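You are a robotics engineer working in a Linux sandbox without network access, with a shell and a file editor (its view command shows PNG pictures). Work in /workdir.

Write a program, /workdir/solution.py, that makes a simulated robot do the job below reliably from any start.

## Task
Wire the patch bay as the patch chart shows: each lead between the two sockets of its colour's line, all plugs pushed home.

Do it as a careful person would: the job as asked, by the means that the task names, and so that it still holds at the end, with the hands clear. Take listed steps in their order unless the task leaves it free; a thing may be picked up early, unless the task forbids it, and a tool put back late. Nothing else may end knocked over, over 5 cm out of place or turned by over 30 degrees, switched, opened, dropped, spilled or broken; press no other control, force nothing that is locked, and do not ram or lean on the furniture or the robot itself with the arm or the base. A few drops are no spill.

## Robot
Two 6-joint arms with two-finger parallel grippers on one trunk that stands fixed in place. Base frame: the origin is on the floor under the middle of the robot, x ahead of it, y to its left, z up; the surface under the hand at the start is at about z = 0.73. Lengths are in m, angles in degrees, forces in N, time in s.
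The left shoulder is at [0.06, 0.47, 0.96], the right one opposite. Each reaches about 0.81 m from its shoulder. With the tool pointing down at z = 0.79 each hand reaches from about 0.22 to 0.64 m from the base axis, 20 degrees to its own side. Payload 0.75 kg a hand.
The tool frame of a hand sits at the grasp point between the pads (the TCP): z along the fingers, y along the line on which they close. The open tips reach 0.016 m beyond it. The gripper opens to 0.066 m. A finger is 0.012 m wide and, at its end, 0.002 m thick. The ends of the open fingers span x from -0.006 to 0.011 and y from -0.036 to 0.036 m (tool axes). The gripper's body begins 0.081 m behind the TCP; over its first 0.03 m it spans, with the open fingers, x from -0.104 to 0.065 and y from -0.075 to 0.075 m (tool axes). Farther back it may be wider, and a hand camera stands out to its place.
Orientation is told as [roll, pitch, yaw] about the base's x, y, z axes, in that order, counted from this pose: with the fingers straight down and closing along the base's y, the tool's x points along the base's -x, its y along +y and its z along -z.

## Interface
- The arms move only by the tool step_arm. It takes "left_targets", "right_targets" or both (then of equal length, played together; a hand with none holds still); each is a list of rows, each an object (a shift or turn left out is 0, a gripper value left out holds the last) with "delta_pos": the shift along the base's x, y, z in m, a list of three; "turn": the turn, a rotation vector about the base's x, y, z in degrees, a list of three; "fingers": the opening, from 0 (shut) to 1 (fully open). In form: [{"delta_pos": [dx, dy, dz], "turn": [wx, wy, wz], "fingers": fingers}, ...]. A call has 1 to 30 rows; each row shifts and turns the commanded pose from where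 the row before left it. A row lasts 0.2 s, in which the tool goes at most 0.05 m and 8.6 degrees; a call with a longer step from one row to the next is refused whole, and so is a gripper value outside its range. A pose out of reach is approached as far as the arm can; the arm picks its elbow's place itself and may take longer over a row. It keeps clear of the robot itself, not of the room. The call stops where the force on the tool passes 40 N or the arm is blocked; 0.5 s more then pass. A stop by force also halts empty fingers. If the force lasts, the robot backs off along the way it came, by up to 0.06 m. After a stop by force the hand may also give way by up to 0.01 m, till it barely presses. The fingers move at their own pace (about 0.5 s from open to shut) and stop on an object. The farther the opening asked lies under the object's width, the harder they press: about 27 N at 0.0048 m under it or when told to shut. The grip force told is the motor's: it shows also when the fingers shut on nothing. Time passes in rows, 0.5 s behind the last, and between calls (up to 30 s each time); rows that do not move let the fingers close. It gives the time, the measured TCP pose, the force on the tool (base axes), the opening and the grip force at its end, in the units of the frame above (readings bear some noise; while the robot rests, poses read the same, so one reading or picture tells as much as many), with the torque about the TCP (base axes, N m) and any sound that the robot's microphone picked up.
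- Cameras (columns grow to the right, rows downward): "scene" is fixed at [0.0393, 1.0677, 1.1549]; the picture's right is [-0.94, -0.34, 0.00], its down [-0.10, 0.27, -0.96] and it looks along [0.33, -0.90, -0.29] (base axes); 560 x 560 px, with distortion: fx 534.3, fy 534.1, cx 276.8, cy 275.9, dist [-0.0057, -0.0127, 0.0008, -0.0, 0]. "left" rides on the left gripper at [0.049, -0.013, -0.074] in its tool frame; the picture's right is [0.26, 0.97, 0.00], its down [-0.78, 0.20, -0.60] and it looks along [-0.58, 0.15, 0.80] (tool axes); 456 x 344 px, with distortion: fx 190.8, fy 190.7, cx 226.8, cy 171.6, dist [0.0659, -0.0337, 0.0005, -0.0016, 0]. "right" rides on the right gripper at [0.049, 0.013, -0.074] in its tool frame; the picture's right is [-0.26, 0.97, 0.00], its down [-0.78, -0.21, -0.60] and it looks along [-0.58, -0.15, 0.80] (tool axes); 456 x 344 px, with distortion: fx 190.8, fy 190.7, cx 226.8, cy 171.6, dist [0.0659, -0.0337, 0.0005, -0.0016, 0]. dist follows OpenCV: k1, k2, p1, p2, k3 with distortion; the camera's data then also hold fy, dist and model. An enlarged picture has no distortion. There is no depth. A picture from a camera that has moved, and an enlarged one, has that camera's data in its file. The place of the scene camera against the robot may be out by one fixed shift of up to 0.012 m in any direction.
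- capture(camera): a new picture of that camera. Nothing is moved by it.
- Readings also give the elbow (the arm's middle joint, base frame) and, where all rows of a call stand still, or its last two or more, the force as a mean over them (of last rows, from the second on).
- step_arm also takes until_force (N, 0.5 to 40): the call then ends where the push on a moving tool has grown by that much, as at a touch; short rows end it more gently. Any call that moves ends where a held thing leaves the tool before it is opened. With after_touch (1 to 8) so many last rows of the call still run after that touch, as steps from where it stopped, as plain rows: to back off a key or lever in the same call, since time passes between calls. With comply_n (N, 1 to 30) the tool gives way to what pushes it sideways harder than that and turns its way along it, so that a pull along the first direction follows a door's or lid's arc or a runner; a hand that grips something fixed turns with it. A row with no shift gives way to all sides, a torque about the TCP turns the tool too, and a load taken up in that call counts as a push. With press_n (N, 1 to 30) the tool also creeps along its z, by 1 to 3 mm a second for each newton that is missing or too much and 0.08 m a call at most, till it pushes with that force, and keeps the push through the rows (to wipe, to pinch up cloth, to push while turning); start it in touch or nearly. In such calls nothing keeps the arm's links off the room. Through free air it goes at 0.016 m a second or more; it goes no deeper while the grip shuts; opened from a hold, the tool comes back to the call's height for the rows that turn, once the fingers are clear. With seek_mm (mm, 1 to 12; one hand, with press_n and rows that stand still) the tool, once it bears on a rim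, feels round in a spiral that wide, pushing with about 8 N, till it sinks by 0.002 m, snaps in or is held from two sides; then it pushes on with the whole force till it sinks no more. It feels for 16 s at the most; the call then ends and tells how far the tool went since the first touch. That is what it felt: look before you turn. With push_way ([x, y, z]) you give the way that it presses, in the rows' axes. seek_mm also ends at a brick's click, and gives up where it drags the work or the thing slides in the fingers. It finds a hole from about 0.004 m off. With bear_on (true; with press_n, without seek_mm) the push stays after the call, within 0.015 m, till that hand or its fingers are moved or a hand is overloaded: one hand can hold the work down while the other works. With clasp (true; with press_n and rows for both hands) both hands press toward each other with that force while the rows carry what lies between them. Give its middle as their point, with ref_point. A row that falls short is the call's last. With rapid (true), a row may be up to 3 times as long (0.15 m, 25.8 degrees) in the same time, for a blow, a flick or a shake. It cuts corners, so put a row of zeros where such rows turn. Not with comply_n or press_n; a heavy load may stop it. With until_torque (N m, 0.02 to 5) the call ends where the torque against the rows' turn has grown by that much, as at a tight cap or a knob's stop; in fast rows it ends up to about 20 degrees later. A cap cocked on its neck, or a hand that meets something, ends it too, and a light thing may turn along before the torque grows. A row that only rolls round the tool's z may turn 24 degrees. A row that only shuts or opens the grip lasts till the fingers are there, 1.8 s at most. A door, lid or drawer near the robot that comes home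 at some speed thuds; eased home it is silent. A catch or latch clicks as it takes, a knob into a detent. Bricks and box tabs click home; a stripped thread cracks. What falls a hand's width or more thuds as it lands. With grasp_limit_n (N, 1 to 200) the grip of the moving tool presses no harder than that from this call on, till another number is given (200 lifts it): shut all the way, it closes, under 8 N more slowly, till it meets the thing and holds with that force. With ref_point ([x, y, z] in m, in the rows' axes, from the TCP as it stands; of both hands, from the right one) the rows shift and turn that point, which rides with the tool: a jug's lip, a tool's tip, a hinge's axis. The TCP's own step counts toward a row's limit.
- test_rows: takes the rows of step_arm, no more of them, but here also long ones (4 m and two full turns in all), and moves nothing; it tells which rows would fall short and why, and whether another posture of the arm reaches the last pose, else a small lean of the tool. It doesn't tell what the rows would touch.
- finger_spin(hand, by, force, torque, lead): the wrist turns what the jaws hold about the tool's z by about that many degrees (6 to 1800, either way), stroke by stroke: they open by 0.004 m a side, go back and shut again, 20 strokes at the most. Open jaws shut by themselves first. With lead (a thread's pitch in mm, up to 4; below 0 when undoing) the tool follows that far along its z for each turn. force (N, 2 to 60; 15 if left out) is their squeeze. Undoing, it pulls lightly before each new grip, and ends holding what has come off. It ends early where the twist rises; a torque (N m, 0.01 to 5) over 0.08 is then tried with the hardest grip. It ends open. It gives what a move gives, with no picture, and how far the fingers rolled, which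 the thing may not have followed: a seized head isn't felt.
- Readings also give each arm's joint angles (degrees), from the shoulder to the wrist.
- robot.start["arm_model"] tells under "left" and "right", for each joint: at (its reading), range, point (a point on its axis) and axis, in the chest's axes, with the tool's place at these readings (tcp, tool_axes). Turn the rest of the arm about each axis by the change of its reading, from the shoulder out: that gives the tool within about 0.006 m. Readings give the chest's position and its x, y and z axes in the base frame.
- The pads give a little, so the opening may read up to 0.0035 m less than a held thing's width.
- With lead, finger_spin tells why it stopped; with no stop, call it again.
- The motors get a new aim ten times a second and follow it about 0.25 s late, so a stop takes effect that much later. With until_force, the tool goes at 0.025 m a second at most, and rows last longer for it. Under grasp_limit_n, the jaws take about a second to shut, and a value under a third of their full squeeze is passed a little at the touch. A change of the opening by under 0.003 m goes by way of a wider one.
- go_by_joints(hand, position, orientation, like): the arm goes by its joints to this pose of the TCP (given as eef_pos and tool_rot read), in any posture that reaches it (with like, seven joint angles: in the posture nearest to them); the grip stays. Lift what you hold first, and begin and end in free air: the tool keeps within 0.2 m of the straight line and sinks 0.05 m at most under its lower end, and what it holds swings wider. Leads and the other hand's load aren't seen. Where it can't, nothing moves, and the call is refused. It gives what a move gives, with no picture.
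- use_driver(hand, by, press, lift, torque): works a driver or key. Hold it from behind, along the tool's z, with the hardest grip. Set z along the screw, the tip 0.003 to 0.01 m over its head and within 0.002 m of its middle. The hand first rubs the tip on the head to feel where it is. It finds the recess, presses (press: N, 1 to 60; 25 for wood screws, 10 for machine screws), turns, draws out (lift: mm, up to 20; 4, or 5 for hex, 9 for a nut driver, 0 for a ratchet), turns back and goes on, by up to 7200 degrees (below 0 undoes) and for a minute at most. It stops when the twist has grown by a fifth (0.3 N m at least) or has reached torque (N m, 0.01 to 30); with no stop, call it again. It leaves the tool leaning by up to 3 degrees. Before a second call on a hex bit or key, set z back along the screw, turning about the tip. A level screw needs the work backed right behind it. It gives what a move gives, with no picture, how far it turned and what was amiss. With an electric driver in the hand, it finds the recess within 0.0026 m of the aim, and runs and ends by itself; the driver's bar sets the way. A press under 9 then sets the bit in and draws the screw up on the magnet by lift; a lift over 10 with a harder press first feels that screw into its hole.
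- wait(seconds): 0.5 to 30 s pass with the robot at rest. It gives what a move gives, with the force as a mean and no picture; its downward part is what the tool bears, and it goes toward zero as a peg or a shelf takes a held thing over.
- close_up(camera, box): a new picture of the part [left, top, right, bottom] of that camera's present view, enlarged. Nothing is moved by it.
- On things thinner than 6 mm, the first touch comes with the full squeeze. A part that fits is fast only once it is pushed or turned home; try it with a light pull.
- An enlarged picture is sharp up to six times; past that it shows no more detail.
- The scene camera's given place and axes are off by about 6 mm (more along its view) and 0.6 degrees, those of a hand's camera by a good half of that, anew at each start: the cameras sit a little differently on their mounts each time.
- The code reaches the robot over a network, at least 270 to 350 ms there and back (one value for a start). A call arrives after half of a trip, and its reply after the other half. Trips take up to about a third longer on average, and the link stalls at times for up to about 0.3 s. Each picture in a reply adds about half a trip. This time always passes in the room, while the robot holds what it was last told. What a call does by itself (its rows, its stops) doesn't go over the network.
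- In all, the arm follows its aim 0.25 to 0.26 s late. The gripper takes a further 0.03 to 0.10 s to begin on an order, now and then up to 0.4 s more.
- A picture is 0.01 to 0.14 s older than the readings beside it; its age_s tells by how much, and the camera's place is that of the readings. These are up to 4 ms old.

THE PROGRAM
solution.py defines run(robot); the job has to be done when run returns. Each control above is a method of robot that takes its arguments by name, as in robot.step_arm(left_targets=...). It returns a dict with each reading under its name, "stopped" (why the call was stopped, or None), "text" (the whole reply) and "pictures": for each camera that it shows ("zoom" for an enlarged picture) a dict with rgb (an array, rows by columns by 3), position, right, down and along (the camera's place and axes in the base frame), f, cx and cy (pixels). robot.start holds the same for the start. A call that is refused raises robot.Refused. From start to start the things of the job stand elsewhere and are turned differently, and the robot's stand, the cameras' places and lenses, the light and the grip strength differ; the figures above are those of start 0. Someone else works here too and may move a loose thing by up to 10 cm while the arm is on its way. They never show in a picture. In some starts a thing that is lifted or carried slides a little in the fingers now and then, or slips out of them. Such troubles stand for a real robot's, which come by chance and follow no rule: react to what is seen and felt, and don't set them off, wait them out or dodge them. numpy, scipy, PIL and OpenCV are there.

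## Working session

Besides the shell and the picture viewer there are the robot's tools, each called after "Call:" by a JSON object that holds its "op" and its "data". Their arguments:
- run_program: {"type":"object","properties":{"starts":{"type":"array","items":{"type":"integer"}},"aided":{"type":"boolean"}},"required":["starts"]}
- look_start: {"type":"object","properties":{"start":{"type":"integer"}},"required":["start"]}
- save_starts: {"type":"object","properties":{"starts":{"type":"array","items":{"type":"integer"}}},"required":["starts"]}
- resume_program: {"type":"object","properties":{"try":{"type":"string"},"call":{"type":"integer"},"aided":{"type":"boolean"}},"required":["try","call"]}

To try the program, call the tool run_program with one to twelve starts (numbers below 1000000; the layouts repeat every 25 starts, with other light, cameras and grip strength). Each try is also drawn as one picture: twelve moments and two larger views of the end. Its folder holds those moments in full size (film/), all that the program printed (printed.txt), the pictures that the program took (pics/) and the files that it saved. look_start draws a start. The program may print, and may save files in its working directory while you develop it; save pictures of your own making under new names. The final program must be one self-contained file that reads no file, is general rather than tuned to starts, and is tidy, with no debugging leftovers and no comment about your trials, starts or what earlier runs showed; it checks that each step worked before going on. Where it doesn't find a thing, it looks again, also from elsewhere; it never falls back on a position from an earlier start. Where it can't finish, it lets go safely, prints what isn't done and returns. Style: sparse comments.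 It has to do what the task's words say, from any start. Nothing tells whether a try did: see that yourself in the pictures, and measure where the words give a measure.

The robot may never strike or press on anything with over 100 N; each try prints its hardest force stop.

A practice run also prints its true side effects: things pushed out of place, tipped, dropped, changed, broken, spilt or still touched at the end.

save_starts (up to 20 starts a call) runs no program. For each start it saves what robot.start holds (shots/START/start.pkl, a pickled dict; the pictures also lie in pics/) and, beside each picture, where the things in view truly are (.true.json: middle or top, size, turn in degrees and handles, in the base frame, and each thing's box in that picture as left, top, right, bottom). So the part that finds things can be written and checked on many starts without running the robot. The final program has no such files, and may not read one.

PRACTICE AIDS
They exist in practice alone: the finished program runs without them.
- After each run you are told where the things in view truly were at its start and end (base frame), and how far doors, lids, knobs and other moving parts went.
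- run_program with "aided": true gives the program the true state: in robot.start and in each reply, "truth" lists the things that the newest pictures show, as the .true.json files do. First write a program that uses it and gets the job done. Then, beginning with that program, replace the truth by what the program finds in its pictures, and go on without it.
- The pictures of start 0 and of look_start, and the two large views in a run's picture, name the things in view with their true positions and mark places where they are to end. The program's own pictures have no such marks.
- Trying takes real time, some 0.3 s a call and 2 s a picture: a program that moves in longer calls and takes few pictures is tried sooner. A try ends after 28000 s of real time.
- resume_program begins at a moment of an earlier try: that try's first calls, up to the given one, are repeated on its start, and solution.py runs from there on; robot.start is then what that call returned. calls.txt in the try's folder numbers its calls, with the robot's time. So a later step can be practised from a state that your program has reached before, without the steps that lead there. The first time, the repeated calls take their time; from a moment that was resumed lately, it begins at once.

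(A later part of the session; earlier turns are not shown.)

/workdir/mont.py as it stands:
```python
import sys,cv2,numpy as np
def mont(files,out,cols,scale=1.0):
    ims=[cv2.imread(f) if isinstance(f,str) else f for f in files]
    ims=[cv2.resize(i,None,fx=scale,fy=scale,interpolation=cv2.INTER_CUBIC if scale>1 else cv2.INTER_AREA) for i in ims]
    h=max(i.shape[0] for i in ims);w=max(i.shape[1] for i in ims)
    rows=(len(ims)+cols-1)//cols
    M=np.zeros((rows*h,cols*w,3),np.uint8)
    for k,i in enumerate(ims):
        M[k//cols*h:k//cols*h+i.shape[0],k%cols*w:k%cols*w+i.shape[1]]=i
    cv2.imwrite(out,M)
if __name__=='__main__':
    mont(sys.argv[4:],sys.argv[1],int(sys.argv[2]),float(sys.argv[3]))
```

```bash
cd /workdir && cat src/f_chart.py src/g_table.py src/h_insert.py src/dev_rec.py src/x_full.py mk.sh
```

```text
# ---------------------------------------------------------------- the chart

DOTS = SOCKETS * [1, 0.048 / 0.033, 0.057 / 0.040]


def read_chart(view):
    """The chart's pose and, for each colour, its lower and upper socket; None if it does not show well."""
    for grid in find_grids(view):
        rays = view.rays(grid)
        _, turn, shift = cv2.solvePnP(DOTS, rays[:, :2] / rays[:, 2:], np.eye(3), None, flags=cv2.SOLVEPNP_SQPNP)
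        board = view.pose @ pose(rot(turn), shift[:, 0])
        warp = cv2.findHomography(DOTS[:, 1:], rays[:, :2] / rays[:, 2:])[0]

        def colours(points):
            flat = np.c_[points[:, 1:], np.ones(len(points))] @ warp.T
            return sample(view.rgb.astype(np.float32) + 3, pixels(view.lens, flat * np.sign(flat[:, 2:])))

        fits = {}
        for lower, upper in itertools.product(range(8), range(8, 16)):
            line = np.linspace(DOTS[lower], DOTS[upper], 41)[7:-7]
            aside = 0.005 * unit(np.cross(X, line[-1] - line[0]))
            ink, paper = colours(line), np.maximum(colours(line + aside), colours(line - aside))
            tint = np.log(ink[:, ::2] / ink[:, 1:2]) - np.median(np.log(paper[:, ::2] / paper[:, 1:2]), 0)
            strong = np.linalg.norm(tint, axis=1) > 0.25
            nearest = np.argmax(tint @ unit(np.array(list(TINTS.values())) + 1e-9)[:-1].T, 1)
            for k, name in enumerate(TINTS):
                fits[name, lower, upper] = np.mean(strong & (nearest == k))
            outline = np.maximum(*(np.min([colours(line + s * t * aside).mean(1) for t in (0.3, 0.45, 0.6)], 0)
                                   for s in (1, -1)))
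            fits["white", lower, upper] = np.mean(~strong & (ink.mean(1) > 1.06 * outline))
        lines = {}
        for name in TINTS:
            (second, _), (first, ends) = sorted((fit, key[1:]) for key, fit in fits.items() if key[0] == name)[-2:]
            if first > 0.55 and first > second + 0.15:
                lines[name] = ends
        if len(set(itertools.chain(*lines.values()))) == 2 * len(TINTS):
            return board, lines
    return None


# ---------------------------------------------------------------- the table top

LENGTH, STRIDE, CORD = 0.27, 0.005, 0.0022
# A cable is set in a U. Its hand is 1 if it leads to the left of the plug it was traced from, else -1.
Cable = collections.namedtuple("Cable", "colour path hand score")


def mirrored(half):
    return np.r_[half, np.multiply(half, [1, -1])]


# A lead at rest, measured from the middle of its bend: along it and across it.
SPAN = 0.145
U_CABLE = mirrored([(0, 0.008), (0.008, 0.022), (0.02, 0.033), (0.04, 0.037), (0.06, 0.034), (0.08, 0.029),
                    (0.1, 0.024)])
U_PLUGS = mirrored(lattice(np.arange(0.115, 0.2, 0.01), np.arange(0.004, 0.045, 0.005)))


def laid_out(shape, origins, axes):
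    return origins[:, None] + shape[:, :1] * axes[:, None] + shape[:, 1:] * np.cross(Z, axes)[:, None]


def mate_of(plug, hand, spread):
    """Where a lead's other plug lies when the U is spread open by this angle."""
    back, aside = (np.interp(spread, (0, 25, 50, 70, 90), v)
                   for v in ((0, 0.055, 0.095, 0.122, 0.155), (0.043, 0.098, 0.127, 0.14, 0.15)))
    yaw = heading(plug.axis)
    centre = plug.centre - back * level(yaw) + hand * aside * level(yaw + 90)
    return Plug(plug.colour, np.r_[centre[:2], TABLE + RADIUS], level(yaw + hand * spread), 1)


class Table:
    """What lies on the table, as some views show it, each within its region."""

    def __init__(self, room, views):
        self.room, self.views = room, views
        self.plugs, self.trace = functools.cache(self.plugs), functools.cache(self.trace)

    def plugs(self, colour):
        found = [find_plugs(view, colour, region, functools.partial(self.in_sight, view)) for view, region in self.views]
        return distinct(sum(found, []), 0.02)

    def in_sight(self, view, point):
        ray = point + np.outer(np.arange(0, 0.2, 0.004), unit(view.pose[:3, 3] - point))
        return self.room.gap(ray, plugs=False).min() > 0 and self.room.plug_gap(ray).min() > 0.005

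    def shade(self, points, *names):
        """How surely some view shows one of these shades at each point."""
        seen = 0
        for view, _ in self.views:
            px = view.project(points)
            seen = np.maximum(seen, view.inside(px) * sum(sample(view.shades[name], px) for name in names))
        return seen

    def clutter(self, points, *ignoring):
        """The share of these points that is not seen to be bare table."""
        return 1 - np.minimum(1.5 * self.shade(points, "wood", *ignoring), 1).mean(-1)

    def trace(self, plug):
        """Follows the cable from a plug to its other end."""
        turns, start = np.array([0, 4, -4, 10, -10, 18, -18, 30, -30]), plug.at(TAIL)
        paths, yaws, scores = start[None, None], np.array([heading(-plug.axis)]), np.zeros(1)
        for run in np.arange(STRIDE, LENGTH + 0.001, STRIDE):
            yaws = np.add.outer(yaws, turns).ravel()
            ends = np.repeat(paths[:, -1], len(turns), 0) + STRIDE * level(yaws)
            ends[:, 2] = np.interp(run, (0.02, 0.12), (start[2], TABLE + CORD))
            own = self.shade(ends, plug.colour)
            scores = np.add.outer(scores, -0.5 * (turns / 30) ** 2).ravel() + own
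            scores -= 0.6 * (1 - own) * self.shade(ends, "wood")
            order = np.argsort(-scores)
            cells = np.c_[ends[:, :2] / 0.0015, yaws / 10].round()[order]
            best = order[np.sort(np.unique(cells, axis=0, return_index=True)[1])[:250]]
            paths = np.concatenate([paths[best // len(turns)], ends[best, None]], 1)
            yaws, scores = yaws[best], scores[best]
        return Cable(plug.colour, paths[0], 1 if yaws[0] < heading(-plug.axis) else -1, scores[0] / len(paths[0]))

    def cord(self, colour, point, yaw):
        """The nearest straight bit of this cable: its middle and heading, or None."""
        aside, turn = lattice(np.arange(-0.014, 0.0141, 0.0005), np.arange(-30, 31, 5)).T
        centres, axes = point + aside[:, None] * level(yaw + 90), level(yaw + turn)
        on, off = (self.shade(laid_out(lattice(np.linspace(-0.006, 0.006, 7), across), centres, axes), colour).mean(1)
                   for across in ((-0.0015, 0, 0.0015), (-0.0045, 0.0045)))
        scores = on - off - 10 * np.abs(aside)
        best = scores.argmax()
        log('cord', round(aside[best] * 1000, 1), turn[best], round(scores[best], 2))
        return (centres[best], yaw + turn[best]) if scores[best] > 0.45 else None

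    def berths(self, colour, centres, axes):
        """The cost of laying plugs of this colour here: each needs bare table round it."""
        points = laid_out(lattice(np.arange(-0.03, 0.05, 0.005), np.arange(-0.024, 0.025, 0.004)), centres, axes)
        return 150 * self.clutter(points, colour) + self.room.hazard(points[:, ::11])

    def beds(self, colour, stowed):
        """Costs, bends and headings for laying a lead down whole, the best first; if stowed, out of the way."""
        x, y, yaws = lattice(np.arange(-0.2, 0.15, 0.01), np.arange(-0.56, 0.57, 0.02), np.arange(-180, 180, 15)).T
        bends, axes = np.c_[x, y, 0 * x] + [*self.room.bay.place[:2], TABLE + CORD], level(yaws)
        outline = laid_out(np.r_[U_CABLE[::3], mirrored([(SPAN + TIP, 0.025)])], bends, axes)
        costs = self.room.hazard(outline)
        if stowed:
            costs += 1000 * self.room.work_area(outline, 0.025).any(1)
            # Lanes side by side leave room for further leads.
            costs += 200 * np.abs((x + 0.0425) % 0.085 - 0.0425) + 30 * np.abs(axes[:, 0])
            costs += 10 * (axes[:, 1] * y > 0) + 60 * np.maximum(x, 0)
        else:
            costs += 1000 * (np.abs(bends[:, 1] + SPAN * axes[:, 1]) > 0.16)
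        bends, yaws, axes, costs = (v[costs < 1000] for v in (bends, yaws, axes, costs))
        costs += sum(weight * self.clutter(laid_out(shape, bends, axes), colour)
                     for weight, shape in ((200, U_PLUGS), (40, U_CABLE)))
        return [(costs[k], bends[k], yaws[k]) for k in np.argsort(costs)]


# ---------------------------------------------------------------- gripping and plugging in

GAPE, RELEASE, PINCH, HOME = 0.028, 0.022, 0.018, 0.0295


def finger_corners(opening):
    return FINGERTIP + lattice((-0.006, 0.006), (-opening / 2, opening / 2), [0])


def grasp_pose(plug, pitch, roll, along=-0.003, opening=2 * RADIUS):
    """The tool's pose for gripping a plug, with the lowest corner of the fingertips level with its underside."""
    R = aimed(heading(plug.axis), pitch + np.arcsin(plug.axis[2]) / DEG, roll)
    depth = RADIUS - 0.0008 + ((finger_corners(opening) - FINGERTIP) @ R[2]).min()
    return pose(R, plug.at(along) - R @ FINGERTIP - R[:, 2] * depth / R[2, 2])


def pinch_pose(point, yaw, pitch):
    """The tool's pose that has its fingertips at this point."""
    R = aimed(yaw, pitch)
    return pose(R, point - R @ FINGERTIP + 0.004 * abs(R[2, 0]) * Z)


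def raised(T, height):
    """The tool's pose drawn up in the plane of its fingers."""
    return shifted(T, height * unit(Z - T[2, 1] * T[:3, 1]))


def pitch_of(held):
    return np.arctan2(held.axis[2], -held.axis[0]) / DEG


def carrying(held, centre, yaw, roll=0):
    """The tool's pose that has the held plug about level, with its middle here."""
    R = aimed(yaw, np.clip(pitch_of(held), -15, 35), roll)
    return pose(R, centre - R @ held.centre)


def setting_down(held, plug, roll):
    """The tool's pose that lays the held plug on the table where this one is."""
    T = carrying(held, plug.centre, heading(plug.axis), roll)
    under = apply(T, held.at(np.array([TAIL, -SHOULDER, SHOULDER, TIP])))[:, 2] - [0.003, RADIUS, RADIUS, 0.003]
    return shifted(T, (TABLE + 0.001 - min(*under, *apply(T, finger_corners(RELEASE))[:, 2])) * Z)


def insertion_pose(held, mouth, roll, tip):
    """The tool's pose that has the held plug's tip at this place in the frame of a socket's mouth."""
    across = unit(np.cross(np.cross(held.axis, Y), held.axis))
    in_tool = pose(np.c_[held.axis, across, np.cross(held.axis, across)], held.at(TIP))
    return mouth @ pose(rot(X * roll * DEG), tip) @ inv(in_tool)


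def firm(held):
    """Whether the pads hold enough of the plug's body to push it home."""
    along = (FINGERTIP[0] - held.centre[0]) / held.axis[0]
    return -0.013 < along < 0.007 and held.at(along)[2] < 0.0155 and 8 < pitch_of(held) < 45


class Insertion:
    """Brings a held plug into a socket. Lengths here are in millimetres, in the frame of the socket's mouth."""

    NUDGES = [(0, 0), (0, 0), (0, 0.8), (0, -0.8), (1.2, 0), (-1.2, 0), (0, 1.5), (0, -1.5)]

    def __init__(self, arm, bay, held, socket, roll):
        self.arm, self.bay, self.held, self.socket, self.roll = arm, bay, held, socket, roll
        self.mouth, self.snapped, self.jammed = bay.mouth(socket), False, False

    def pose(self, *tip):
        return insertion_pose(self.held, self.mouth, self.roll, np.array(tip) / 1000)

    def joints(self, *tip):
        q = self.arm.solve(self.pose(*tip))
        if q is None:
            raise Trouble("the socket is out of reach")
        return q

    @property
    def tip(self):
        return 1000 * apply(inv(self.mouth) @ self.arm.tool, self.held.at(TIP))

    def through(self, tips):
        self.arm.steer(self.arm.aims([self.arm.q] + [self.joints(*tip) for tip in tips]))

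    def sight(self, hole=True):
        """Measures anew how the plug sits in the fingers and where the hole is."""
        arm = self.arm
        note('standoff', colour=self.held.colour, held=vars(self.held), sock=self.socket)
        plug = apply(arm.tool, self.held.at(np.array([-0.03, 0.05])))
        view = arm.rig.look(arm, np.r_[plug, apply(self.mouth, [0.008 * Z])])
        held = find_held(view, self.held)
        log('held', round(held.score, 2), held.centre * 1000, round(pitch_of(held), 1), arm.opening)
        if arm.opening < 0.008 or held.score < 0.5:
            raise Trouble("the plug is no longer in the fingers")
        self.held = held
        if not firm(held):
            raise Trouble("the plug has slid in the fingers")
        mouth = self.bay.find_hole(view, self.socket) if hole else self.mouth
        if mouth is not None:
            self.mouth = mouth
        return mouth is not None

    def enter(self, y, z):
        """Feels the tip into the hole."""
        self.arm.move(self.pose(-4, y, z), step=0.005)
        log('near', self.tip)
        if abs(self.tip[1] - y) > 2 or abs(self.tip[2] - z) > 1:
            self.arm.move(self.pose(-2.5, y, z), step=0.005)
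            log('near', self.tip)
        wobble = [(2.5 + k / 10, y + 2 * np.sin(k * np.pi / 2.5), z + 0.9 * np.sin(k * np.pi / 7.5)) for k in range(16)]
        self.through([(x, y, z) for x in (-1.5, -0.5, 0.5, 1.5)] + wobble)
        log('poke', self.tip)
        trim = np.array([0.0, y, z])
        for _ in range(2):
            if self.tip[0] > 2.5:
                break
            trim[1:] += [y, z] - self.tip[1:]
            self.through([trim / 2 + 2.5 * X, trim + 2.5 * X, trim + 3 * X, trim + 4 * X])
            log('again', self.tip)
        if self.tip[0] > 1.5:
            self.through([(x, 0, 0) for x in (5.5, 7, 8)])
            log('confirm', self.tip)
        return self.tip[0] > 5

    def push(self):
        """Pushes along the socket, harder only as needed, till the plug snaps home."""
        arm, sounds = self.arm, self.arm.rig.sounds
        force, trim, heard = 0, np.zeros(6), len(sounds)
        for _ in range(16):
            depth = self.tip[0]
            goal, here = self.joints(min(depth + 5, 33), 0, 0), self.joints(depth, 0, 0)
            aim = goal + arm.PLAY * np.sign(goal - here) + arm.give(self.held.centre, force * self.mouth[:3, 0]) + trim
            stopped = arm.steer(np.linspace(arm.aim, aim, 5)[1:])["stopped"]
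            log('push', force, self.tip)
            if stopped or "snap" in sounds[heard:] or force >= 20 or self.tip[0] > 33:
                break
            trim += 0.6 * (self.joints(self.tip[0], 0, 0) - arm.q)
            force += 4 * (self.tip[0] - depth < 2.5)
        arm.steer(np.linspace(arm.aim, self.joints(self.tip[0], 0, 0), 5)[1:])
        log('unloaded', self.tip)
        self.snapped = "snap" in sounds[heard:] and self.tip[0] > 24

    def finish(self):
        for _ in range(2):
            self.push()
            if self.snapped:
                return
            self.sight(hole=False)
            if self.tip[0] > 27.5:
                return
        self.jammed = self.tip[0] < 21
        raise Trouble("the plug does not go home")

    def withdraw(self):
        self.through([(x, 0, 0) for x in np.arange(self.tip[0], -22, -4)])
        self.arm.move(self.pose(-30, 0, 35), step=0.012)

    def run(self):
        misses = 0
        for y, z in self.NUDGES:
            self.arm.move(self.pose(-14, -1.5 * self.arm.sign, 0), step=0.008)
            if not self.sight():
                misses += 1
                if misses > 1:
                    raise Trouble("the socket was not seen")
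            elif self.enter(y, z):
                return self.finish()
        raise Trouble("the plug did not find the socket")


# ---------------------------------------------------------------- development recorder
import pickle as _pickle, time as _time, traceback as _tb
np.set_printoptions(precision=4,suppress=True,linewidth=200)
_LOG=None; _REC=None
def log(*a):
    global _LOG
    if _LOG is None: _LOG=open('log.txt','w')
    print(f'[{_REC.n} t={_REC.t}]',*a,file=_LOG,flush=True)
def note(tag,**kw): _REC.note(tag,**kw)
class Recorder:
    def __init__(self, robot, name='rec.pkl'):
        global _REC
        _REC=self; self.t=0
        self._r=robot; self.start=robot.start; self.Refused=robot.Refused; self.n=0
        self.f=open(name,'wb'); self._put('start',{},robot.start); self.t0=_time.time()
    def _put(self,name,args,r):
        r=dict(r)
        if 'pictures' in r:
            r['pictures']={k:{**{a:b for a,b in p.items() if a!='rgb'},'png':cv2.imencode('.png',p['rgb'])[1].tobytes()} for k,p in r['pictures'].items()}
        _pickle.dump((name,args,r),self.f); self.f.flush()
    def note(self,tag,**kw):
        _pickle.dump(('note',tag,kw),self.f); self.f.flush()
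    def __getattr__(self,name):
        def f(**kw):
            r=getattr(self._r,name)(**kw); self.n+=1; self.t=r.get('time',self.t)
            self._put(name,kw,r)
            extra=[l for l in r['text'].split('\n') if l and 'stops so far' not in l and not l.startswith(('left_','right_','chest','time','taken','truth')) and 'allow' not in l and 'of its own' not in l and not l.startswith(('stops so far','stopped in','stops'))]
            if extra or r['stopped']: log('  ',name,r['stopped'],extra)
            return r
        return f
np.set_printoptions(precision=3,suppress=True,linewidth=250)
def run(robot):
    robot=Recorder(robot)
    try: run2(robot)
    except Exception: log(_tb.format_exc()); raise
def run2(robot):
    job=Job(robot)
    job.prepare()
    job.wire()
    job.overlook()
    log('HOME',sorted(job.home),'setbacks',dict(job.setbacks))
    for arm in job.arms:
        s=arm.sign
        for yaw,pitch,y,d in ((0,35,0.06,0.2),(-35,45,0.05,0.2),(0,62,0.06,0.22),(-20,45,-0.02,0.22)):
            T=sighting(arm,aimed(yaw*s,pitch),apply(job.bay.pose,[-0.015,y*s,0]),d)
            if job.room.allows(arm,T,OPEN,0.02):
                job.travel(arm,T); note('final',place=job.bay.place); job.rig.look(arm,apply(job.bay.pose,[[-0.02,y*s+e,0] for e in (-0.08,0.08)]))
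        job.rest(arm)
    print('home',len(job.home))
#!/bin/bash
cd /workdir; cat src/[a-w]_*.py src/dev_rec.py src/$1.py > solution.py; python3 -m py_compile solution.py && echo built
```

```bash
cd /workdir && cat src/i_job.py
```

```text
# ---------------------------------------------------------------- the job

# A free lead hangs this far behind and below the middle of its held plug.
DROOP, DROP = 0.078, 0.31
Grip = collections.namedtuple("Grip", "cost arm plug pitch roll")


def sighting(arm, R, target, distance):
    """The tool's pose, turned as R, that has the target in the free part of its camera's view."""
    return pose(R, target - R @ apply(arm.eye(), distance * np.array([0, -0.42, 0.91])))


def nominal_hold(colour, pitch=22):
    plug = Plug(colour, np.zeros(3), X, 1)
    return plug.moved(inv(grasp_pose(plug, pitch, 0)))


def footprints(plug, along, gape):
    """Points of the table that the fingers sweep as they close on a plug."""
    across = np.arange(0.009, gape / 2 + 0.0045, 0.001)
    spots = lattice(np.arange(along - 0.006, along + 0.0091, 0.001), [*across, *-across])
    return plug.at(spots[:, 0]) + spots[:, 1:] * unit(np.cross(Z, plug.axis)) - 0.003 * Z


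class Job:
    def __init__(self, robot):
        self.rig = Rig(robot)
        self.arms = self.rig.arms
        self.bay = Bay(self.rig)
        self.room = Room(self.rig, self.bay)
        self.lines, self.table, self.held = {}, None, None
        self.home, self.laid, self.failed = set(), [], []
        self.setbacks = collections.Counter()

    # ---- moving and looking

    def travel(self, arm, *goals, fingers=None, step=0.035):
        way, q = [], arm.q
        for goal in goals:
            way += self.room.route(arm, q, goal, max(arm.opening, fingers or 0), self.held)
            q = arm.solve(goal)
        if arm.move(*way, fingers=fingers, step=step)["stopped"]:
            raise Trouble(f"the {arm.side} hand was stopped on its way")

    def rest(self, arm):
        """Brings a hand to its lookout over the table."""
        T = pose(aimed(-15 * arm.sign), [self.bay.place[0] - 0.16, 0.3 * arm.sign, 1.1])
        if np.linalg.norm(arm.tool[:3, 3] - T[:3, 3]) > 0.03:
            self.travel(arm, T, step=0.045)
        if arm.opening < 0.06:
            arm.grip(OPEN)

    def find_bay(self, arm):
        for yaw, pitch, y in ((0, 48, 0.05), (-12, 44, 0.05), (12, 50, 0.05), (0, 54, 0.0), (0, 40, 0.1),
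                              (-20, 50, 0.15), (20, 45, 0.0)):
            arm.move(pose(aimed(yaw * arm.sign, pitch), [0.3, y * arm.sign, 0.92]), fingers=OPEN)
            note('find')
            if self.bay.recognise(self.rig.look(arm)):
                return
        raise Trouble("the patch bay was not found")

    def calibrate(self, arm):
        """Looks at the sockets in many postures, to learn how the arm's readings err."""
        s = arm.sign
        for yaw, pitch, roll, distance, y in ((0, 50, 0, 0.19, 0.03), (20, 45, 0, 0.18, 0.08), (0, 45, 22, 0.18, 0.09),
                                              (0, 68, 0, 0.18, 0.05), (0, 45, -25, 0.18, 0.03),
                                              (-35, 50, 0, 0.2, 0.0), (-55, 35, 0, 0.22, 0.03),
                                              (-20, 25, 0, 0.19, 0.05), (0, 22, -15, 0.19, 0.03)):
            T = sighting(arm, aimed(yaw * s, pitch, roll * s), apply(self.bay.pose, [0, y * s, 0]), distance)
            if self.room.allows(arm, T, OPEN, 0.02, 0):
                self.travel(arm, T)
                note('cal')
                self.bay.learn(self.rig.look(arm, apply(self.bay.pose, [[0, y * s + d, 0] for d in (-0.09, 0.09)])))

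    def study_chart(self, arm):
        for yaw, pitch, y in ((0, 66, 0.38), (0, 58, 0.38), (12, 66, 0.38), (-12, 62, 0.4), (0, 74, 0.34)):
            self.travel(arm, pose(aimed(yaw, pitch), [0.33, self.bay.place[1] + y, 0.98]))
            note('chart')
            whole = self.rig.look(arm)
            for grid in find_grids(whole):
                corners = whole.pose[:3, 3] + whole.rays(grid) @ whole.pose[:3, :3].T
                found = read_chart(self.rig.look(arm, corners, 16))
                if found:
                    self.room.chart, self.lines = found
                    return
        raise Trouble("the patch chart could not be read")

    def prepare(self):
        left, right = self.arms
        for arm in self.arms:
            arm.move(pose(aimed(0, 20), [0.3, 0.34 * arm.sign, 0.97]))
        for arm in (right, left):
            self.find_bay(arm)
            self.calibrate(arm)
            if arm is left:
                self.study_chart(arm)
            self.rest(arm)
        note('calibrated', errors=[a.errors for a in self.arms], place=self.bay.place, white=[a.white for a in self.arms], chart=self.room.chart, lines=self.lines)

    def overlook(self):
        views, x = [], self.bay.place[0]
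        for arm in self.arms:
            self.rest(arm)
            for ys in ((-0.05, 0.26), (0.2, 0.52)):
                region = lattice((x - 0.26, x + 0.17), np.multiply(ys, arm.sign), [TABLE])
                note('over', place=self.bay.place, filled=dict(self.room.filled))
                views.append((self.rig.look(arm, region, 0), region))
        self.table = Table(self.room, views)

    def search(self, colour):
        """Looks for a lead's loose plugs from nearer and from other sides."""
        x = self.bay.place[0]
        for (yaw, pitch, back, y), arm in itertools.product(
                ((-15, 0, 0.12, 0.1), (-15, -10, 0.2, 0.1), (-15, 0, 0.12, 0.3), (-70, 20, 0.12, 0.15),
                 (-15, 25, 0.02, 0.15), (-15, 15, -0.06, 0.28), (-15, -10, 0.2, 0.35), (-15, 0, 0.1, 0.48)), self.arms):
            target = np.array([x - back, y * arm.sign, TABLE])
            T = sighting(arm, aimed(yaw * arm.sign, pitch), target, 0.28)
            if self.room.allows(arm, T, OPEN, 0.02):
                self.rest(self.arms[arm.sign > 0])
                self.travel(arm, T)
                region = target + lattice((-0.12, 0.12), (-0.17, 0.17), [0])
                note('search', colour=colour)
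                plugs = Table(self.room, [(self.rig.look(arm, region), region)]).plugs(colour)
                if plugs:
                    return plugs
        raise Trouble(f"no loose {colour} plug was found")

    # ---- planning

    def way_in(self, arm, held, socket):
        """The cost and the roll of the best way for this hand to push the held plug home, or None."""
        ways, mouth = [], self.bay.mouth(socket)
        for roll in (0, -10, 10, -20, 20):
            T = insertion_pose(held, mouth, roll, HOME * X)
            margin = arm.margin(T)
            if margin > 4 and self.room.clearance(T, RELEASE, plugs=False) > 0.001:
                ways.append((abs(roll) + 15 - min(margin, 15), roll))
                if margin > 15:
                    break
        return min(ways, default=None)

    def inserters(self, socket):
        return [arm for arm in self.arms if self.way_in(arm, nominal_hold(None), socket)]

    def handy(self, plug, arms):
        """Whether one of these hands can grip the plug well."""
        return any(self.room.allows(arm, grasp_pose(plug, 22, roll), GAPE, 0.015, 6)
                   for arm in arms if arm.sign * plug.centre[1] > -0.12 for roll in (0, -10, 10))

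    def grips(self, plug, socket):
        crowding = 40 * self.table.clutter(footprints(plug, -0.003, GAPE), [plug.colour]) - 60 * plug.score
        failed = [g for g in self.failed if g.plug.colour == plug.colour
                  and np.linalg.norm(g.plug.centre - plug.centre) < 0.02]
        for arm, pitch in itertools.product(self.arms, (22, 15, 30, 0, -15)):
            way = pitch > 0 and self.way_in(arm, nominal_hold(plug.colour, pitch), socket)
            for roll in (0, -10, 10, -20, 20, -30, 30):
                G = grasp_pose(plug, pitch, roll)
                margin = arm.margin(G)
                if margin > 2 and self.room.allows(arm, raised(G, 0.03), GAPE, 0.004):
                    clearance = self.room.clearance(G, GAPE)
                    cost = (crowding + 0.7 * abs(roll) + 0.5 * abs(pitch - 22) - min(margin, 12)
                            - 500 * min(clearance, 0.025) + (way[0] if way and abs(roll) < 25 else 60)
                            + sum(12 + 20 * (g.arm is arm and (g.pitch, g.roll) == (pitch, roll)) for g in failed))
                    if clearance > 0.004:
                        yield Grip(cost, arm, plug, pitch, roll)

    def tether(self, colour):
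        """Where the cable leaves this lead's plugged end, or None."""
        ends = [socket for socket in self.lines[colour] if socket in self.room.filled]
        return apply(self.bay.mouth(ends[0]), -0.05 * X) if ends else None

    def landing(self, colour, anchor, takers, reachable):
        """The cost and the place of the best berth for a lead's free plug."""
        best = 1000, None
        for cost, mate in self.table.landings(colour, anchor, [c for c in self.lines if self.tether(c) is None]):
            if cost >= best[0]:
                break
            if reachable(mate):
                best = min(best, (cost + 25 * (not self.handy(mate, takers)), mate), key=lambda b: b[0])
        return best

    def hanging(self, arm, mate):
        """The tool's poses that hang the free plug over its berth and let its tip touch down, or None."""
        for yaw in heading(-mate.axis) + np.array([0, 30, -30, 60, -60]):
            poses = [carrying(self.held, mate.at(TIP) + DROOP * level(yaw) + (DROP + rise) * Z, yaw)
                     for rise in (0.045, -0.015)]
            if all(self.room.allows(arm, T, RELEASE, 0.015, 3) and arm.sign * T[1, 3] > -0.12 for T in poses):
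                return poses
        return None

    def next_lead(self, pending):
        def cost(colour):
            if self.tether(colour) is not None:
                return -10 * self.laid.index(colour)
            if self.laid[-1:] == [colour]:
                return -15
            arms = self.inserters(pending[colour])
            anchor = apply(self.bay.mouth(pending[colour]), -0.085 * X)
            return self.landing(colour, anchor, self.inserters(self.lines[colour][1]),
                                lambda mate: any(arm.sign * mate.centre[1] > -0.1 for arm in arms))[0]

        costs = {colour: cost(colour) + 12 * self.setbacks[colour] for colour in pending}
        log('costs', {c: round(float(v)) for c, v in costs.items()})
        return min(costs, key=costs.get)

    # ---- handling

    def approach(self, grip):
        """Looks at the plug from beside and from above; gives it as it lies, and the last view."""
        arm, plug, views = grip.arm, grip.plug, []
        for offsets in (((0.07, 0.035), (0.07, -0.035), (0.04, 0.035), (0.04, -0.035)), ((0.045, 0),)):
            G = grasp_pose(plug, grip.pitch, grip.roll)
            poses = [shifted(raised(G, height), aside * G[:3, 1]) for height, aside in offsets]
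            T = next((T for T in poses if self.room.allows(arm, T, GAPE, 0.012)), raised(G, 0.03))
            self.travel(arm, T, fingers=GAPE)
            note('hover', colour=plug.colour, plug=vars(plug))
            views.append(self.rig.look(arm, plug.at(np.array([-0.055, 0.065])), 25))
            found = find_plugs(views[-1], plug.colour, plug.centre + [[-0.045], [0.045]])
            if not found:
                raise Trouble(f"the {plug.colour} plug is not where it was")
            seen = min(found, key=lambda p: np.linalg.norm(p.centre - plug.centre))
            log('hover', (seen.centre - plug.centre) * 1000, round(heading(seen.axis) - heading(plug.axis), 1), round(seen.score, 2))
            plug = seen
        propped = triangulate(views, plug)
        log('triangulated', (propped.centre - plug.centre) * 1000, round(np.arcsin(propped.axis[2]) / DEG, 1), round(propped.score, 2))
        return propped if propped.centre[2] > plug.centre[2] + 0.008 else plug, views[-1]

    def pick(self, grip):
        arm, pitch, roll = grip.arm, grip.pitch, grip.roll
        plug, view = self.approach(grip)
        near = Table(self.room, [(view, None)])
        cost, along, gape = min((near.clutter(footprints(plug, along, gape)) + 4 * abs(along + 0.003) - 4 * gape, along, gape)
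                                for along in (-0.003, -0.007, 0.001) for gape in (GAPE, RELEASE))
        G = grasp_pose(plug, pitch, roll, along)
        log('finger room', round(cost, 2), along, gape)
        if not self.room.allows(arm, G, gape, 0.001, 0):
            raise Trouble(f"the {plug.colour} plug cannot be gripped that way")
        arm.move(raised(G, 0.02), grasp_pose(plug, pitch, roll, along, gape), step=0.01, fingers=gape)
        if roll:
            arm.move(G, fingers=0.018)
        log('down', (arm.tool - G)[:3, 3] * 1000 @ G[:3, :3], (arm.tool - G)[2, 3] * 1000)
        if arm.grip(0)["stopped"]:
            arm.move(raised(arm.tool, 0.002))
            arm.grip(0)
        log('shut', (arm.tool - G)[2, 3] * 1000, arm.opening)
        if not 0.008 < arm.opening < 0.0145:
            note('badgrip', colour=plug.colour), self.rig.look(arm, plug.at(np.array([-0.04, 0.05])), 25)
            raise Trouble(f"the fingers did not close well on the {plug.colour} plug")
        self.held = guess = plug.moved(inv(arm.tool))
        guess.centre[1], guess.axis = 0, unit(guess.axis * [1, 0, 1])
        tether = self.tether(plug.colour)
        slack = 0 if tether is None else 0.008 * unit((tether - plug.centre) * [1, 1, 0])
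        arm.move(shifted(raised(G, 0.03), slack), step=0.015)
        note('lifted', colour=plug.colour, held=vars(guess))
        held = find_held(self.rig.look(arm, apply(arm.tool, guess.at(np.array([-0.035, 0.055]))), 10), guess)
        log('lifted', round(held.score, 2), held.centre * 1000, round(pitch_of(held), 1), arm.opening, firm(held))
        if arm.opening < 0.008 or held.score < 0.5:
            arm.move(G, step=0.015)
            self.held = None
            raise Trouble(f"the {plug.colour} plug is not in the fingers")
        self.held = held

    def carry(self, arm, goal, takers):
        """Carries the held plug to the goal. A free lead is lifted clear, and its other plug is given a berth."""
        colour, now = self.held.colour, self.held.moved(arm.tool)
        x, y, _ = now.centre
        mate = None
        if self.tether(colour) is None:
            end = self.held.moved(goal)
            cost, mate = self.landing(colour, end.centre, takers,
                                      lambda mate: mate.axis @ end.axis < 0.45 and self.hanging(arm, mate))
            log('landing', round(float(cost)), mate and (mate.centre - self.bay.place[:3], heading(mate.axis)))
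        if mate is None:
            lift = shifted(arm.tool, 0.3 * (goal - arm.tool)[:3, 3] * [1, 1, 0] + (goal[2, 3] - arm.tool[2, 3] + 0.01) * Z)
            self.travel(arm, *[lift] * bool(self.room.allows(arm, lift, RELEASE, 0.02)), goal, step=0.025)
        else:
            note('landing', mate=vars(mate))
            over, touching = self.hanging(arm, mate)
            x = np.clip(x, self.bay.place[0] - 0.15, self.bay.place[0] - 0.05)
            lift = carrying(self.held, [x, y, TABLE + DROP], heading(now.axis))
            self.travel(arm, *[lift] * bool(self.room.allows(arm, lift, RELEASE, 0.02)), over, step=0.03)
            self.travel(arm, touching, goal, step=0.025)
        self.laid = [c for c in self.laid if c != colour] + [colour]

    def set_down(self, arm, takers):
        """Lays the held plug on bare table where one of these hands can grip it well."""
        now, tether = self.held.moved(arm.tool), self.tether(self.held.colour)
        back, y, yaws = lattice(np.arange(0.08, 0.19, 0.02), np.arange(-0.1, 0.37, 0.02), np.arange(-180, 180, 30)).T
        centres, axes = np.c_[self.bay.place[0] - back, y * arm.sign, 0 * y + TABLE + RADIUS], level(yaws)
        costs = self.table.berths(now.colour, centres, axes) + 30 * np.linalg.norm(centres - now.centre, axis=1)
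        costs += 1000 * np.all([taker.sign * centres[:, 1] < -0.03 for taker in takers], 0)
        if tether is None:
            costs += 8 * (1 - axes @ now.axis)
        else:
            costs += 8 * (1 - (axes * unit(centres - tether)).sum(1))
            costs += 1000 * (np.linalg.norm(centres - 0.06 * axes - tether, axis=1) > 0.19)
        for k in np.argsort(costs)[:min(300, (costs < 1000).sum())]:
            spot = Plug(now.colour, centres[k], axes[k], 1)
            poses = (setting_down(self.held, spot, roll) for roll in (0, -10, 10))
            T = next((T for T in poses if self.room.allows(arm, T, RELEASE, 0.015, 3)), None)
            if T is not None and arm.margin(raised(T, 0.045)) > 1 and self.handy(spot, takers):
                log('set down', round(costs[k]), spot.centre - self.bay.place[:3], yaws[k])
                self.carry(arm, raised(T, 0.045), self.arms)
                arm.move(T, step=0.012)
                return self.let_go(arm)
        raise Trouble(f"there is no room to lay the {now.colour} plug down")

    def let_go(self, arm):
        self.held = None
        arm.grip(RELEASE)
        arm.move(raised(arm.tool, 0.03), step=0.015)

    def check(self, arm, colour, socket):
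        """Looks at a socket from just above; gives the plug that stands in it, in the frame of its mouth."""
        arm.move(shifted(raised(arm.tool, 0.03), -0.035 * self.bay.pose[:3, 0]), step=0.02, fingers=OPEN)
        note('panel', colour=colour, sock=socket)
        self.bay.follow(self.rig.look(arm, apply(self.bay.mouth(socket), lattice([0], (-0.14, 0.14), (-0.02, 0.02)))))
        mouth = self.bay.mouth(socket)
        note('after', colour=colour, sock=socket, place=self.bay.place)
        plug = find_seated(self.rig.look(arm, apply(mouth, [-0.06 * X, 0.02 * Z]), 20), colour, mouth)
        self.room.filled.pop(socket, None)
        if plug is not None:
            self.room.filled[socket] = colour
            if plug.at(TIP)[0] > HOME - 0.0025:
                self.home.add(socket)
        return plug

    def plug_in(self, arm, socket, roll):
        colour = self.held.colour
        insertion = Insertion(arm, self.bay, self.held, socket, roll)
        self.carry(arm, insertion.pose(-30, 0, 35), self.inserters(self.lines[colour][1]))
        try:
            insertion.run()
        except Trouble:
            if insertion.tip[0] < 10:
                self.held = insertion.held
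                arm.move(insertion.pose(-20, 0, 0), insertion.pose(-30, 0, 35), step=0.012)
                raise
        self.let_go(arm)
        for _ in range(3):
            plug = self.check(arm, colour, socket)
            if plug is None or socket in self.home:
                break
            self.push_home(arm, plug, socket, roll)
        if socket not in self.home:
            raise Trouble(f"the {colour} plug is not home")

    def push_home(self, arm, plug, socket, roll):
        """Grips a plug that stands in its socket and pushes it in."""
        insertion = Insertion(arm, self.bay, nominal_hold(plug.colour), socket, roll)
        T = insertion.pose(1000 * plug.at(TIP)[0], 0, 0)
        self.travel(arm, raised(T, 0.04), fingers=RELEASE)
        arm.move(T, step=0.008)
        arm.grip(0)
        try:
            insertion.sight(hole=False)
            insertion.finish()
        finally:
            self.let_go(arm)

    def advance(self, colour, socket):
        """Picks up a loose plug and plugs it in, or else lays it where that can be done."""
        plugs = self.table.plugs(colour)
        log('plugs', [(p.centre[:2] - self.bay.place[:2], round(heading(p.axis)), round(float(p.score), 2)) for p in plugs])
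        grips = [grip for plug in plugs[:3] or self.search(colour) for grip in self.grips(plug, socket)]
        if not grips:
            raise Trouble(f"the {colour} plug is out of reach")
        grip = min(grips, key=lambda g: g.cost)
        arm = grip.arm
        log('=====', colour, socket, arm.side, round(grip.cost), grip.pitch, grip.roll)
        note('step', colour=colour, sock=socket, side=arm.side, plug=vars(grip.plug))
        self.rest(self.arms[arm.sign > 0])
        try:
            self.pick(grip)
            way = firm(self.held) and self.way_in(arm, self.held, socket)
            log('way', way)
            if way:
                self.plug_in(arm, socket, way[1])
                self.setbacks[colour] = 0
            else:
                self.setbacks[colour] += 0.25
                self.set_down(arm, self.inserters(socket))
        except Trouble:
            log('trouble', _tb.format_exc(limit=-1))
            self.failed.append(grip)
            self.recover(arm)
            raise

    def recover(self, arm):
        """Frees the hand, laying down what it still holds."""
        if self.held is not None and arm.opening > 0.004:
            with contextlib.suppress(Trouble):
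                self.set_down(arm, self.arms)
        if arm.opening < 0.02 or arm.tool[2, 3] < TABLE + 0.03:
            self.let_go(arm)
        self.held = None

    def pending(self):
        for row in (0, 1):
            ends = {colour: ends[row] for colour, ends in self.lines.items()
                    if ends[row] not in self.room.filled and self.setbacks[colour] < 6}
            if ends:
                return ends
        return {}

    def wire(self):
        while self.pending():
            self.overlook()
            colour = self.next_lead(self.pending())
            try:
                self.advance(colour, self.pending()[colour])
            except Trouble as trouble:
                log('TROUBLE', trouble)
                self.setbacks[colour] += 1
```

```bash
cd /workdir && cat lib.py top.py t41.py t42.py t46.py sumlog.py; ls runs
```

```text
import pickle,cv2,numpy as np,glob,sys
np.set_printoptions(precision=4,suppress=True,linewidth=170)
def load(path):
    out=[]
    with open(path,'rb') as f:
        while True:
            try: e=pickle.load(f)
            except Exception: break
            if e[0]!='note':
                for p in e[2].get('pictures',{}).values(): p['rgb']=cv2.imdecode(np.frombuffer(p.pop('png'),'u1'),1)
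            out.append(e)
    return out
def core():
    import types
    m=types.ModuleType('core'); sys.modules['core']=m
    for f in sorted(glob.glob('/workdir/src/[a-w]_*.py')): exec(compile(open(f).read(),f,'exec'),m.__dict__)
    m.log=lambda *a: print('   ',*a); m.note=lambda *a,**k: None
    return m
class Fake:
    def __init__(s,start): s.start=start
def views(C,path):
    """all hand views of a record, with the latest note"""
    log=load(path); rig=C.Rig(Fake(log[0][2])); out=[]; tag=None;n=0;kw={}
    for name,args,r in log[1:]:
        if name=='note': tag=args;kw=r; continue
        n+=1
        if 'left_eef_pos' in r:
            rig.state.update(r)
            for a in rig.arms: a.update()
        if name in('capture','close_up') and args['camera']!='scene':
            a=rig.arms[args['camera']=='right']; v=C.View(a,list(r['pictures'].values())[0]); v.tag=tag; v.n=n; v.kw=kw; out.append(v)
    return rig,out
def draw(C,im,v,p,col=(255,0,255),txt=None,k=1):
    px=v.project(p.at(np.array([-0.015,0.015,0.045])))*k
    a,b,c=[tuple(np.clip(q,-9999,9999).round().astype(int).tolist()) for q in px]
    cv2.line(im,a,c,col,1,cv2.LINE_AA); cv2.circle(im,c,2,col,-1); cv2.circle(im,a,1,(0,255,255),-1); cv2.circle(im,b,1,(0,255,255),-1)
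    cv2.putText(im,txt or f'{p.colour[0]}{p.score*100:.0f}',(a[0]+3,a[1]+14),0,0.4,(255,255,255),1,cv2.LINE_AA)
def replay(C,path):
    """views placed with the calibration noted in the run"""
    rig,V=views(C,path); bay=C.Bay(rig)
    for e in load(path):
        if e[0]=='note' and e[1]=='calibrated':
            for a,er,w in zip(rig.arms,e[2]['errors'],e[2]['white']): a.errors=er; a.white=w
            bay.place=e[2]['place']; break
    for v in V: v.place()
    return rig,bay,V
def bright(v,g=0.75): return (255*(v.rgb[:,:,::-1]/255.)**g).astype('u1').copy()
def scenes(path):
    out=[];tag=None
    for name,args,r in load(path)[1:]:
        if name=='note': tag=r.get('what',args)
        elif args.get('camera')=='scene':
            im=(255*(list(r['pictures'].values())[0]['rgb'][:,:,::-1]/255.)**0.7).astype('u1').copy(); cv2.putText(im,str(tag),(5,25),0,0.9,(0,255,255),2); out.append(im)
    return out
from lib import *
from mont import mont
import sys
C=core(); C.log=lambda *a:None
def top(views,place,cell=0.0012):
    """rectified top view from four overview tiles"""
    x=place[0]+np.arange(0.13,-0.29,-cell); y=np.arange(0.5,-0.5,-cell)
    G=np.dstack(np.broadcast_arrays(x[:,None],y[None,:],0.735))
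    out=np.zeros(G.shape,np.uint8); best=np.full(G.shape[:2],-1e9)
    for v in views:
        px=v.project(G); im=C.sample(v.rgb,px); h,w=v.rgb.shape[:2]
        q=np.minimum(np.minimum(px[...,0],w-px[...,0]),np.minimum(px[...,1],h-px[...,1])*3)
        q=np.where(q<0,-1e8,np.minimum(q,60)-100*np.abs(G[...,1]-v.pose[1,3])-200*(cv2.blur(im.max(2),(15,15))<45))
        m=(q>best)&(q>-1e7); out[m]=im[m]; best[m]=q[m]
    return (255*(out[:,:,::-1]/255.)**0.75).astype('u1').copy()
def overs(path):
    rig,bay,V=replay(C,path); O=[v for v in V if v.tag=='over']
    return [O[i:i+4] for i in range(0,len(O)-3,4)]
if __name__=='__main__':
    ims=[]
    for spec in sys.argv[3:]:
        run,ns=spec.split(':'); O=overs(f'runs/{run}/rec.pkl')
        for n in ns.split(','):
            if n=='L': o=next(o for o in O if len(o[0].kw['filled'])>=7)
            elif n=='E': o=O[-1]
            else: o=min(O,key=lambda o:abs(o[-1].n-int(n)))
            im=top(o,o[0].kw['place']); cv2.putText(im,f'{run} {o[-1].n}',(5,20),0,0.7,(0,255,255),2); ims.append(im)
    mont(ims,sys.argv[1],int(sys.argv[2]),1.0)
# offline planner check with the recorded scans
from lib import *
C=core(); import time; X,Y,Z,DEG=C.X,C.Y,C.Z,C.DEG
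np.set_printoptions(precision=2)
C.log=lambda *a:None
for s in (0,2,4,9,13,20):
    path=f'runs/009_start{s}/rec.pkl'
    rig,bay,V=replay(C,path); N=[e for e in load(path) if e[0]=='note' and e[1]=='calibrated'][0][2]
    job=C.Job(rig.robot); job.rig=rig; job.arms=rig.arms; job.bay=bay; job.room=C.Room(rig,bay); job.room.chart=N['chart']; job.lines=N['lines']
    job.table=C.Table(job.room,[(v,np.array([[0.15,-0.55,0],[0.72,0.55,0]])) for v in V if v.tag=='scan'])
    print('start',s,bay.place)
    C.log=lambda *a:print('  ',*a); t=time.time(); job.next_lead(job.pending()); print('   t',round(time.time()-t,2)); C.log=lambda *a:None
    for c,(lo,up) in job.lines.items():
        t=time.time(); P=job.table.plugs(c); G=[g for p in P[:3] for g in job.grips(p,lo)]
        if not G: print('  ',c,'NO GRIP',[(p.centre[:2]-bay.place[:2]) for p in P]); continue
        g=min(G,key=lambda g:g.cost); job.held=g.plug.moved(C.inv(C.grasp_pose(g.plug,g.pitch,g.roll))); way=C.firm(job.held) and job.way_in(g.arm,job.held,lo)
        out=f'{c:7s}{len(P)} {g.arm.side:5s} cost {g.cost:.0f} p{g.pitch} r{g.roll} at {g.plug.centre[:2]-bay.place[:2]} way {way and way[1]} ins {[a.side[0] for a in job.inserters(lo)]}{[a.side[0] for a in job.inserters(up)]}'
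        if way:
            end=job.held.moved(C.Insertion(g.arm,bay,job.held,lo,way[1]).pose(-30,0,35))
            cost,m=job.landing(c,end.centre,job.inserters(up),lambda mate: mate.axis@end.axis<0.45 and job.hanging(g.arm,mate))
            out+=f' land {cost:.0f} {m and (m.centre[:2]-bay.place[:2],round(C.heading(m.axis)))}'
        print('  ',out,f'{time.time()-t:.1f}s')
from top import *
def steps(run,nmax,cell=0.0016):
    path=f'runs/{run}/rec.pkl'; O=overs(path); n=0; marks=[]
    for e in load(path)[1:]:
        if e[0]!='note': n+=1
        elif e[1]=='landing': marks.append((n,e[2]['mate']))
    ims=[]; last=0
    for o in O[:nmax]:
        place=o[0].kw['place']; im=top(o,place,cell)
        P=lambda p:(int((0.5-p[1])/cell),int((place[0]+0.13-p[0])/cell))
        for k,m in marks:
            if last<k<o[0].n:
                cv2.arrowedLine(im,P(m['centre']-0.02*m['axis']),P(m['centre']+0.045*m['axis']),(255,255,0),1,cv2.LINE_AA); cv2.putText(im,m['colour'],(100,50),0,0.6,(255,255,0),1)
        last=o[0].n; im=im[30:,40:-40].copy(); cv2.putText(im,f'{run[4:]} {o[-1].n}',(200,15),0,0.5,(0,255,255),1); ims.append(im)
    return ims
if __name__=='__main__':
    mont(sum([steps(r,int(sys.argv[1])) for r in sys.argv[2:]],[]),'v/a.png',3,1.0)
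from top import *
import time
src='''
LENGTH, STRIDE, CORD = 0.27, 0.005, 0.0023
def shade(self, points, *names):
    seen = 0
    for view, _ in self.views:
        px = view.project(points)
        seen = np.maximum(seen, view.inside(px) * sum(sample(view.shades[name], px) for name in names))
    return seen
def trace(self, plug, length=LENGTH):
    turns = np.array([0, 4, -4, 10, -10, 18, -18, 30, -30])
    start = plug.at(TAIL)
    paths, yaws, scores = start[None, None], np.array([heading(-plug.axis)]), np.zeros(1)
    for run in np.arange(STRIDE, length + 0.001, STRIDE):
        yaws = np.add.outer(yaws, turns).ravel()
        ends = np.repeat(paths[:, -1], len(turns), 0) + STRIDE * level(yaws)
        ends[:, 2] = TABLE + CORD + (start[2] - TABLE - CORD) * (1 + np.cos(np.pi * min(run / 0.13, 1))) / 2
        own = shade(self, ends, plug.colour)
        gains = own - 0.6 * (1 - own) * shade(self, ends, "wood")
        scores = np.add.outer(scores, -0.5 * (turns / 30) ** 2).ravel() + gains
        order = np.argsort(-scores)
        cells = np.c_[ends[:, :2] / 0.0015, yaws / 10].round()[order]
        best = order[np.sort(np.unique(cells, axis=0, return_index=True)[1])[:250]]
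        paths, yaws, scores = np.concatenate([paths[best // len(turns)], ends[best, None]], 1), yaws[best], scores[best]
    return paths[0], yaws[0] - heading(-plug.axis), scores[0] / len(paths[0])
'''
exec(src,C.__dict__)
def table(room,o):
    x=o[0].kw['place'][0]; regs=[C.lattice((x-0.26,x+0.17),np.multiply(ys,s),[C.TABLE]) for s in (1,-1) for ys in ((-0.05,0.26),(0.2,0.52))]
    return C.Table(room,list(zip(o,regs)))
ims=[]
for run in sys.argv[2:]:
    rig,bay,V=replay(C,f'runs/{run}/rec.pkl'); room=C.Room(rig,bay); O=[v for v in V if v.tag=='over']; O=[O[i:i+4] for i in range(0,len(O)-3,4)]
    o=O[0] if sys.argv[1]=='0' else next(o for o in O if len(o[0].kw['filled'])>=7)
    bay.place=place=o[0].kw['place']; room.filled=o[0].kw['filled']; T=table(room,o); cell=0.0012; im=top(o,place,cell)
    P=lambda p:(int((0.5-p[1])/cell),int((place[0]+0.13-p[0])/cell)); out=[]
    for c in C.TINTS:
        ps=T.plugs(c); k=[k for k,v in room.filled.items() if v==c]
        if not k and not ps: out.append(c+" none"); continue
        a=C.Plug(c,np.array([-0.015,0,0]),C.X,1).moved(bay.mouth(k[0])) if k else ps[0]; others=ps if k else ps[1:]
        t=time.time(); path,turn,sc=C.trace(T,a); t=time.time()-t
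        for p in path: cv2.circle(im,P(p),1,(255,255,0),-1)
        cv2.circle(im,P(path[len(path)//2]),4,(255,0,255),1); cv2.circle(im,P(path[-1]),4,(0,0,0),1)
        out.append(f"{c[0]} {turn:.0f} {sc:.2f} "+(f"{(others[0].at(C.TAIL)-path[-1])@others[0].axis*1000:.0f}/{np.linalg.norm((others[0].at(C.TAIL)-path[-1])[:2])*1000:.0f}" if others else '-'))
    print(run,out,round(t,2)); ims.append(im)
mont(ims,'v/a.png',2,1.0)
import sys,re,glob
for d in sorted(glob.glob(f'runs/{sys.argv[1]}_start*')):
    if len(sys.argv)>2 and d.split('start')[1] not in sys.argv[2:]: continue
    print('##',d); line=''
    for l in open(d+'/log.txt'):
        m=re.match(r'\[(\d+) t=([\d.]+)\] (.*)',l)
        if not m: continue
        n,t,x=m.groups()
        if x.startswith('====='):
            if line: print(line)
            line=f'{n:>4} {float(t):5.0f} '+x[6:].replace('left','L').replace('right','R')+' :'
        elif x.startswith('set down'): line+=' RELAY'
        elif x.startswith('poke'): line+=' p'
        elif x.startswith('confirm'): line+='c'
        elif 'snap' in x: line+=' snap'
        elif 'pop' in x: line+=' POP'
        elif x.startswith('seated'): line+=' seat'+re.sub(r'\s+',' ',x[x.index('['):])
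        elif x.startswith('TROUBLE'): line+=' !'+x[8:].replace('the ','')
        elif x.startswith('  ') and 'step_arm' in x and 'None' not in x[:20]: line+=' STOP('+x[11:45].strip()+')'
        elif x.startswith('HOME'): line+='\n'+x
    print(line)
002_start1
004_start0
005_start0
005_start13
005_start4
006_start0
006_start13
006_start4
007_start1
007_start11
007_start12
007_start15
007_start18
007_start2
007_start20
007_start23
007_start3
007_start5
007_start7
007_start9
008_start0
008_start2
008_start20
008_start9
009_start0
009_start13
009_start2
009_start20
009_start4
009_start9
010_start13
010_start20
011_start0
011_start13
011_start2
011_start20
011_start4
011_start9
```

```bash
cd /workdir && python3 top.py v/a.png 2 011_start0:0,L 011_start13:0,L 011_start4:0,L
```

```text
(no output)
```

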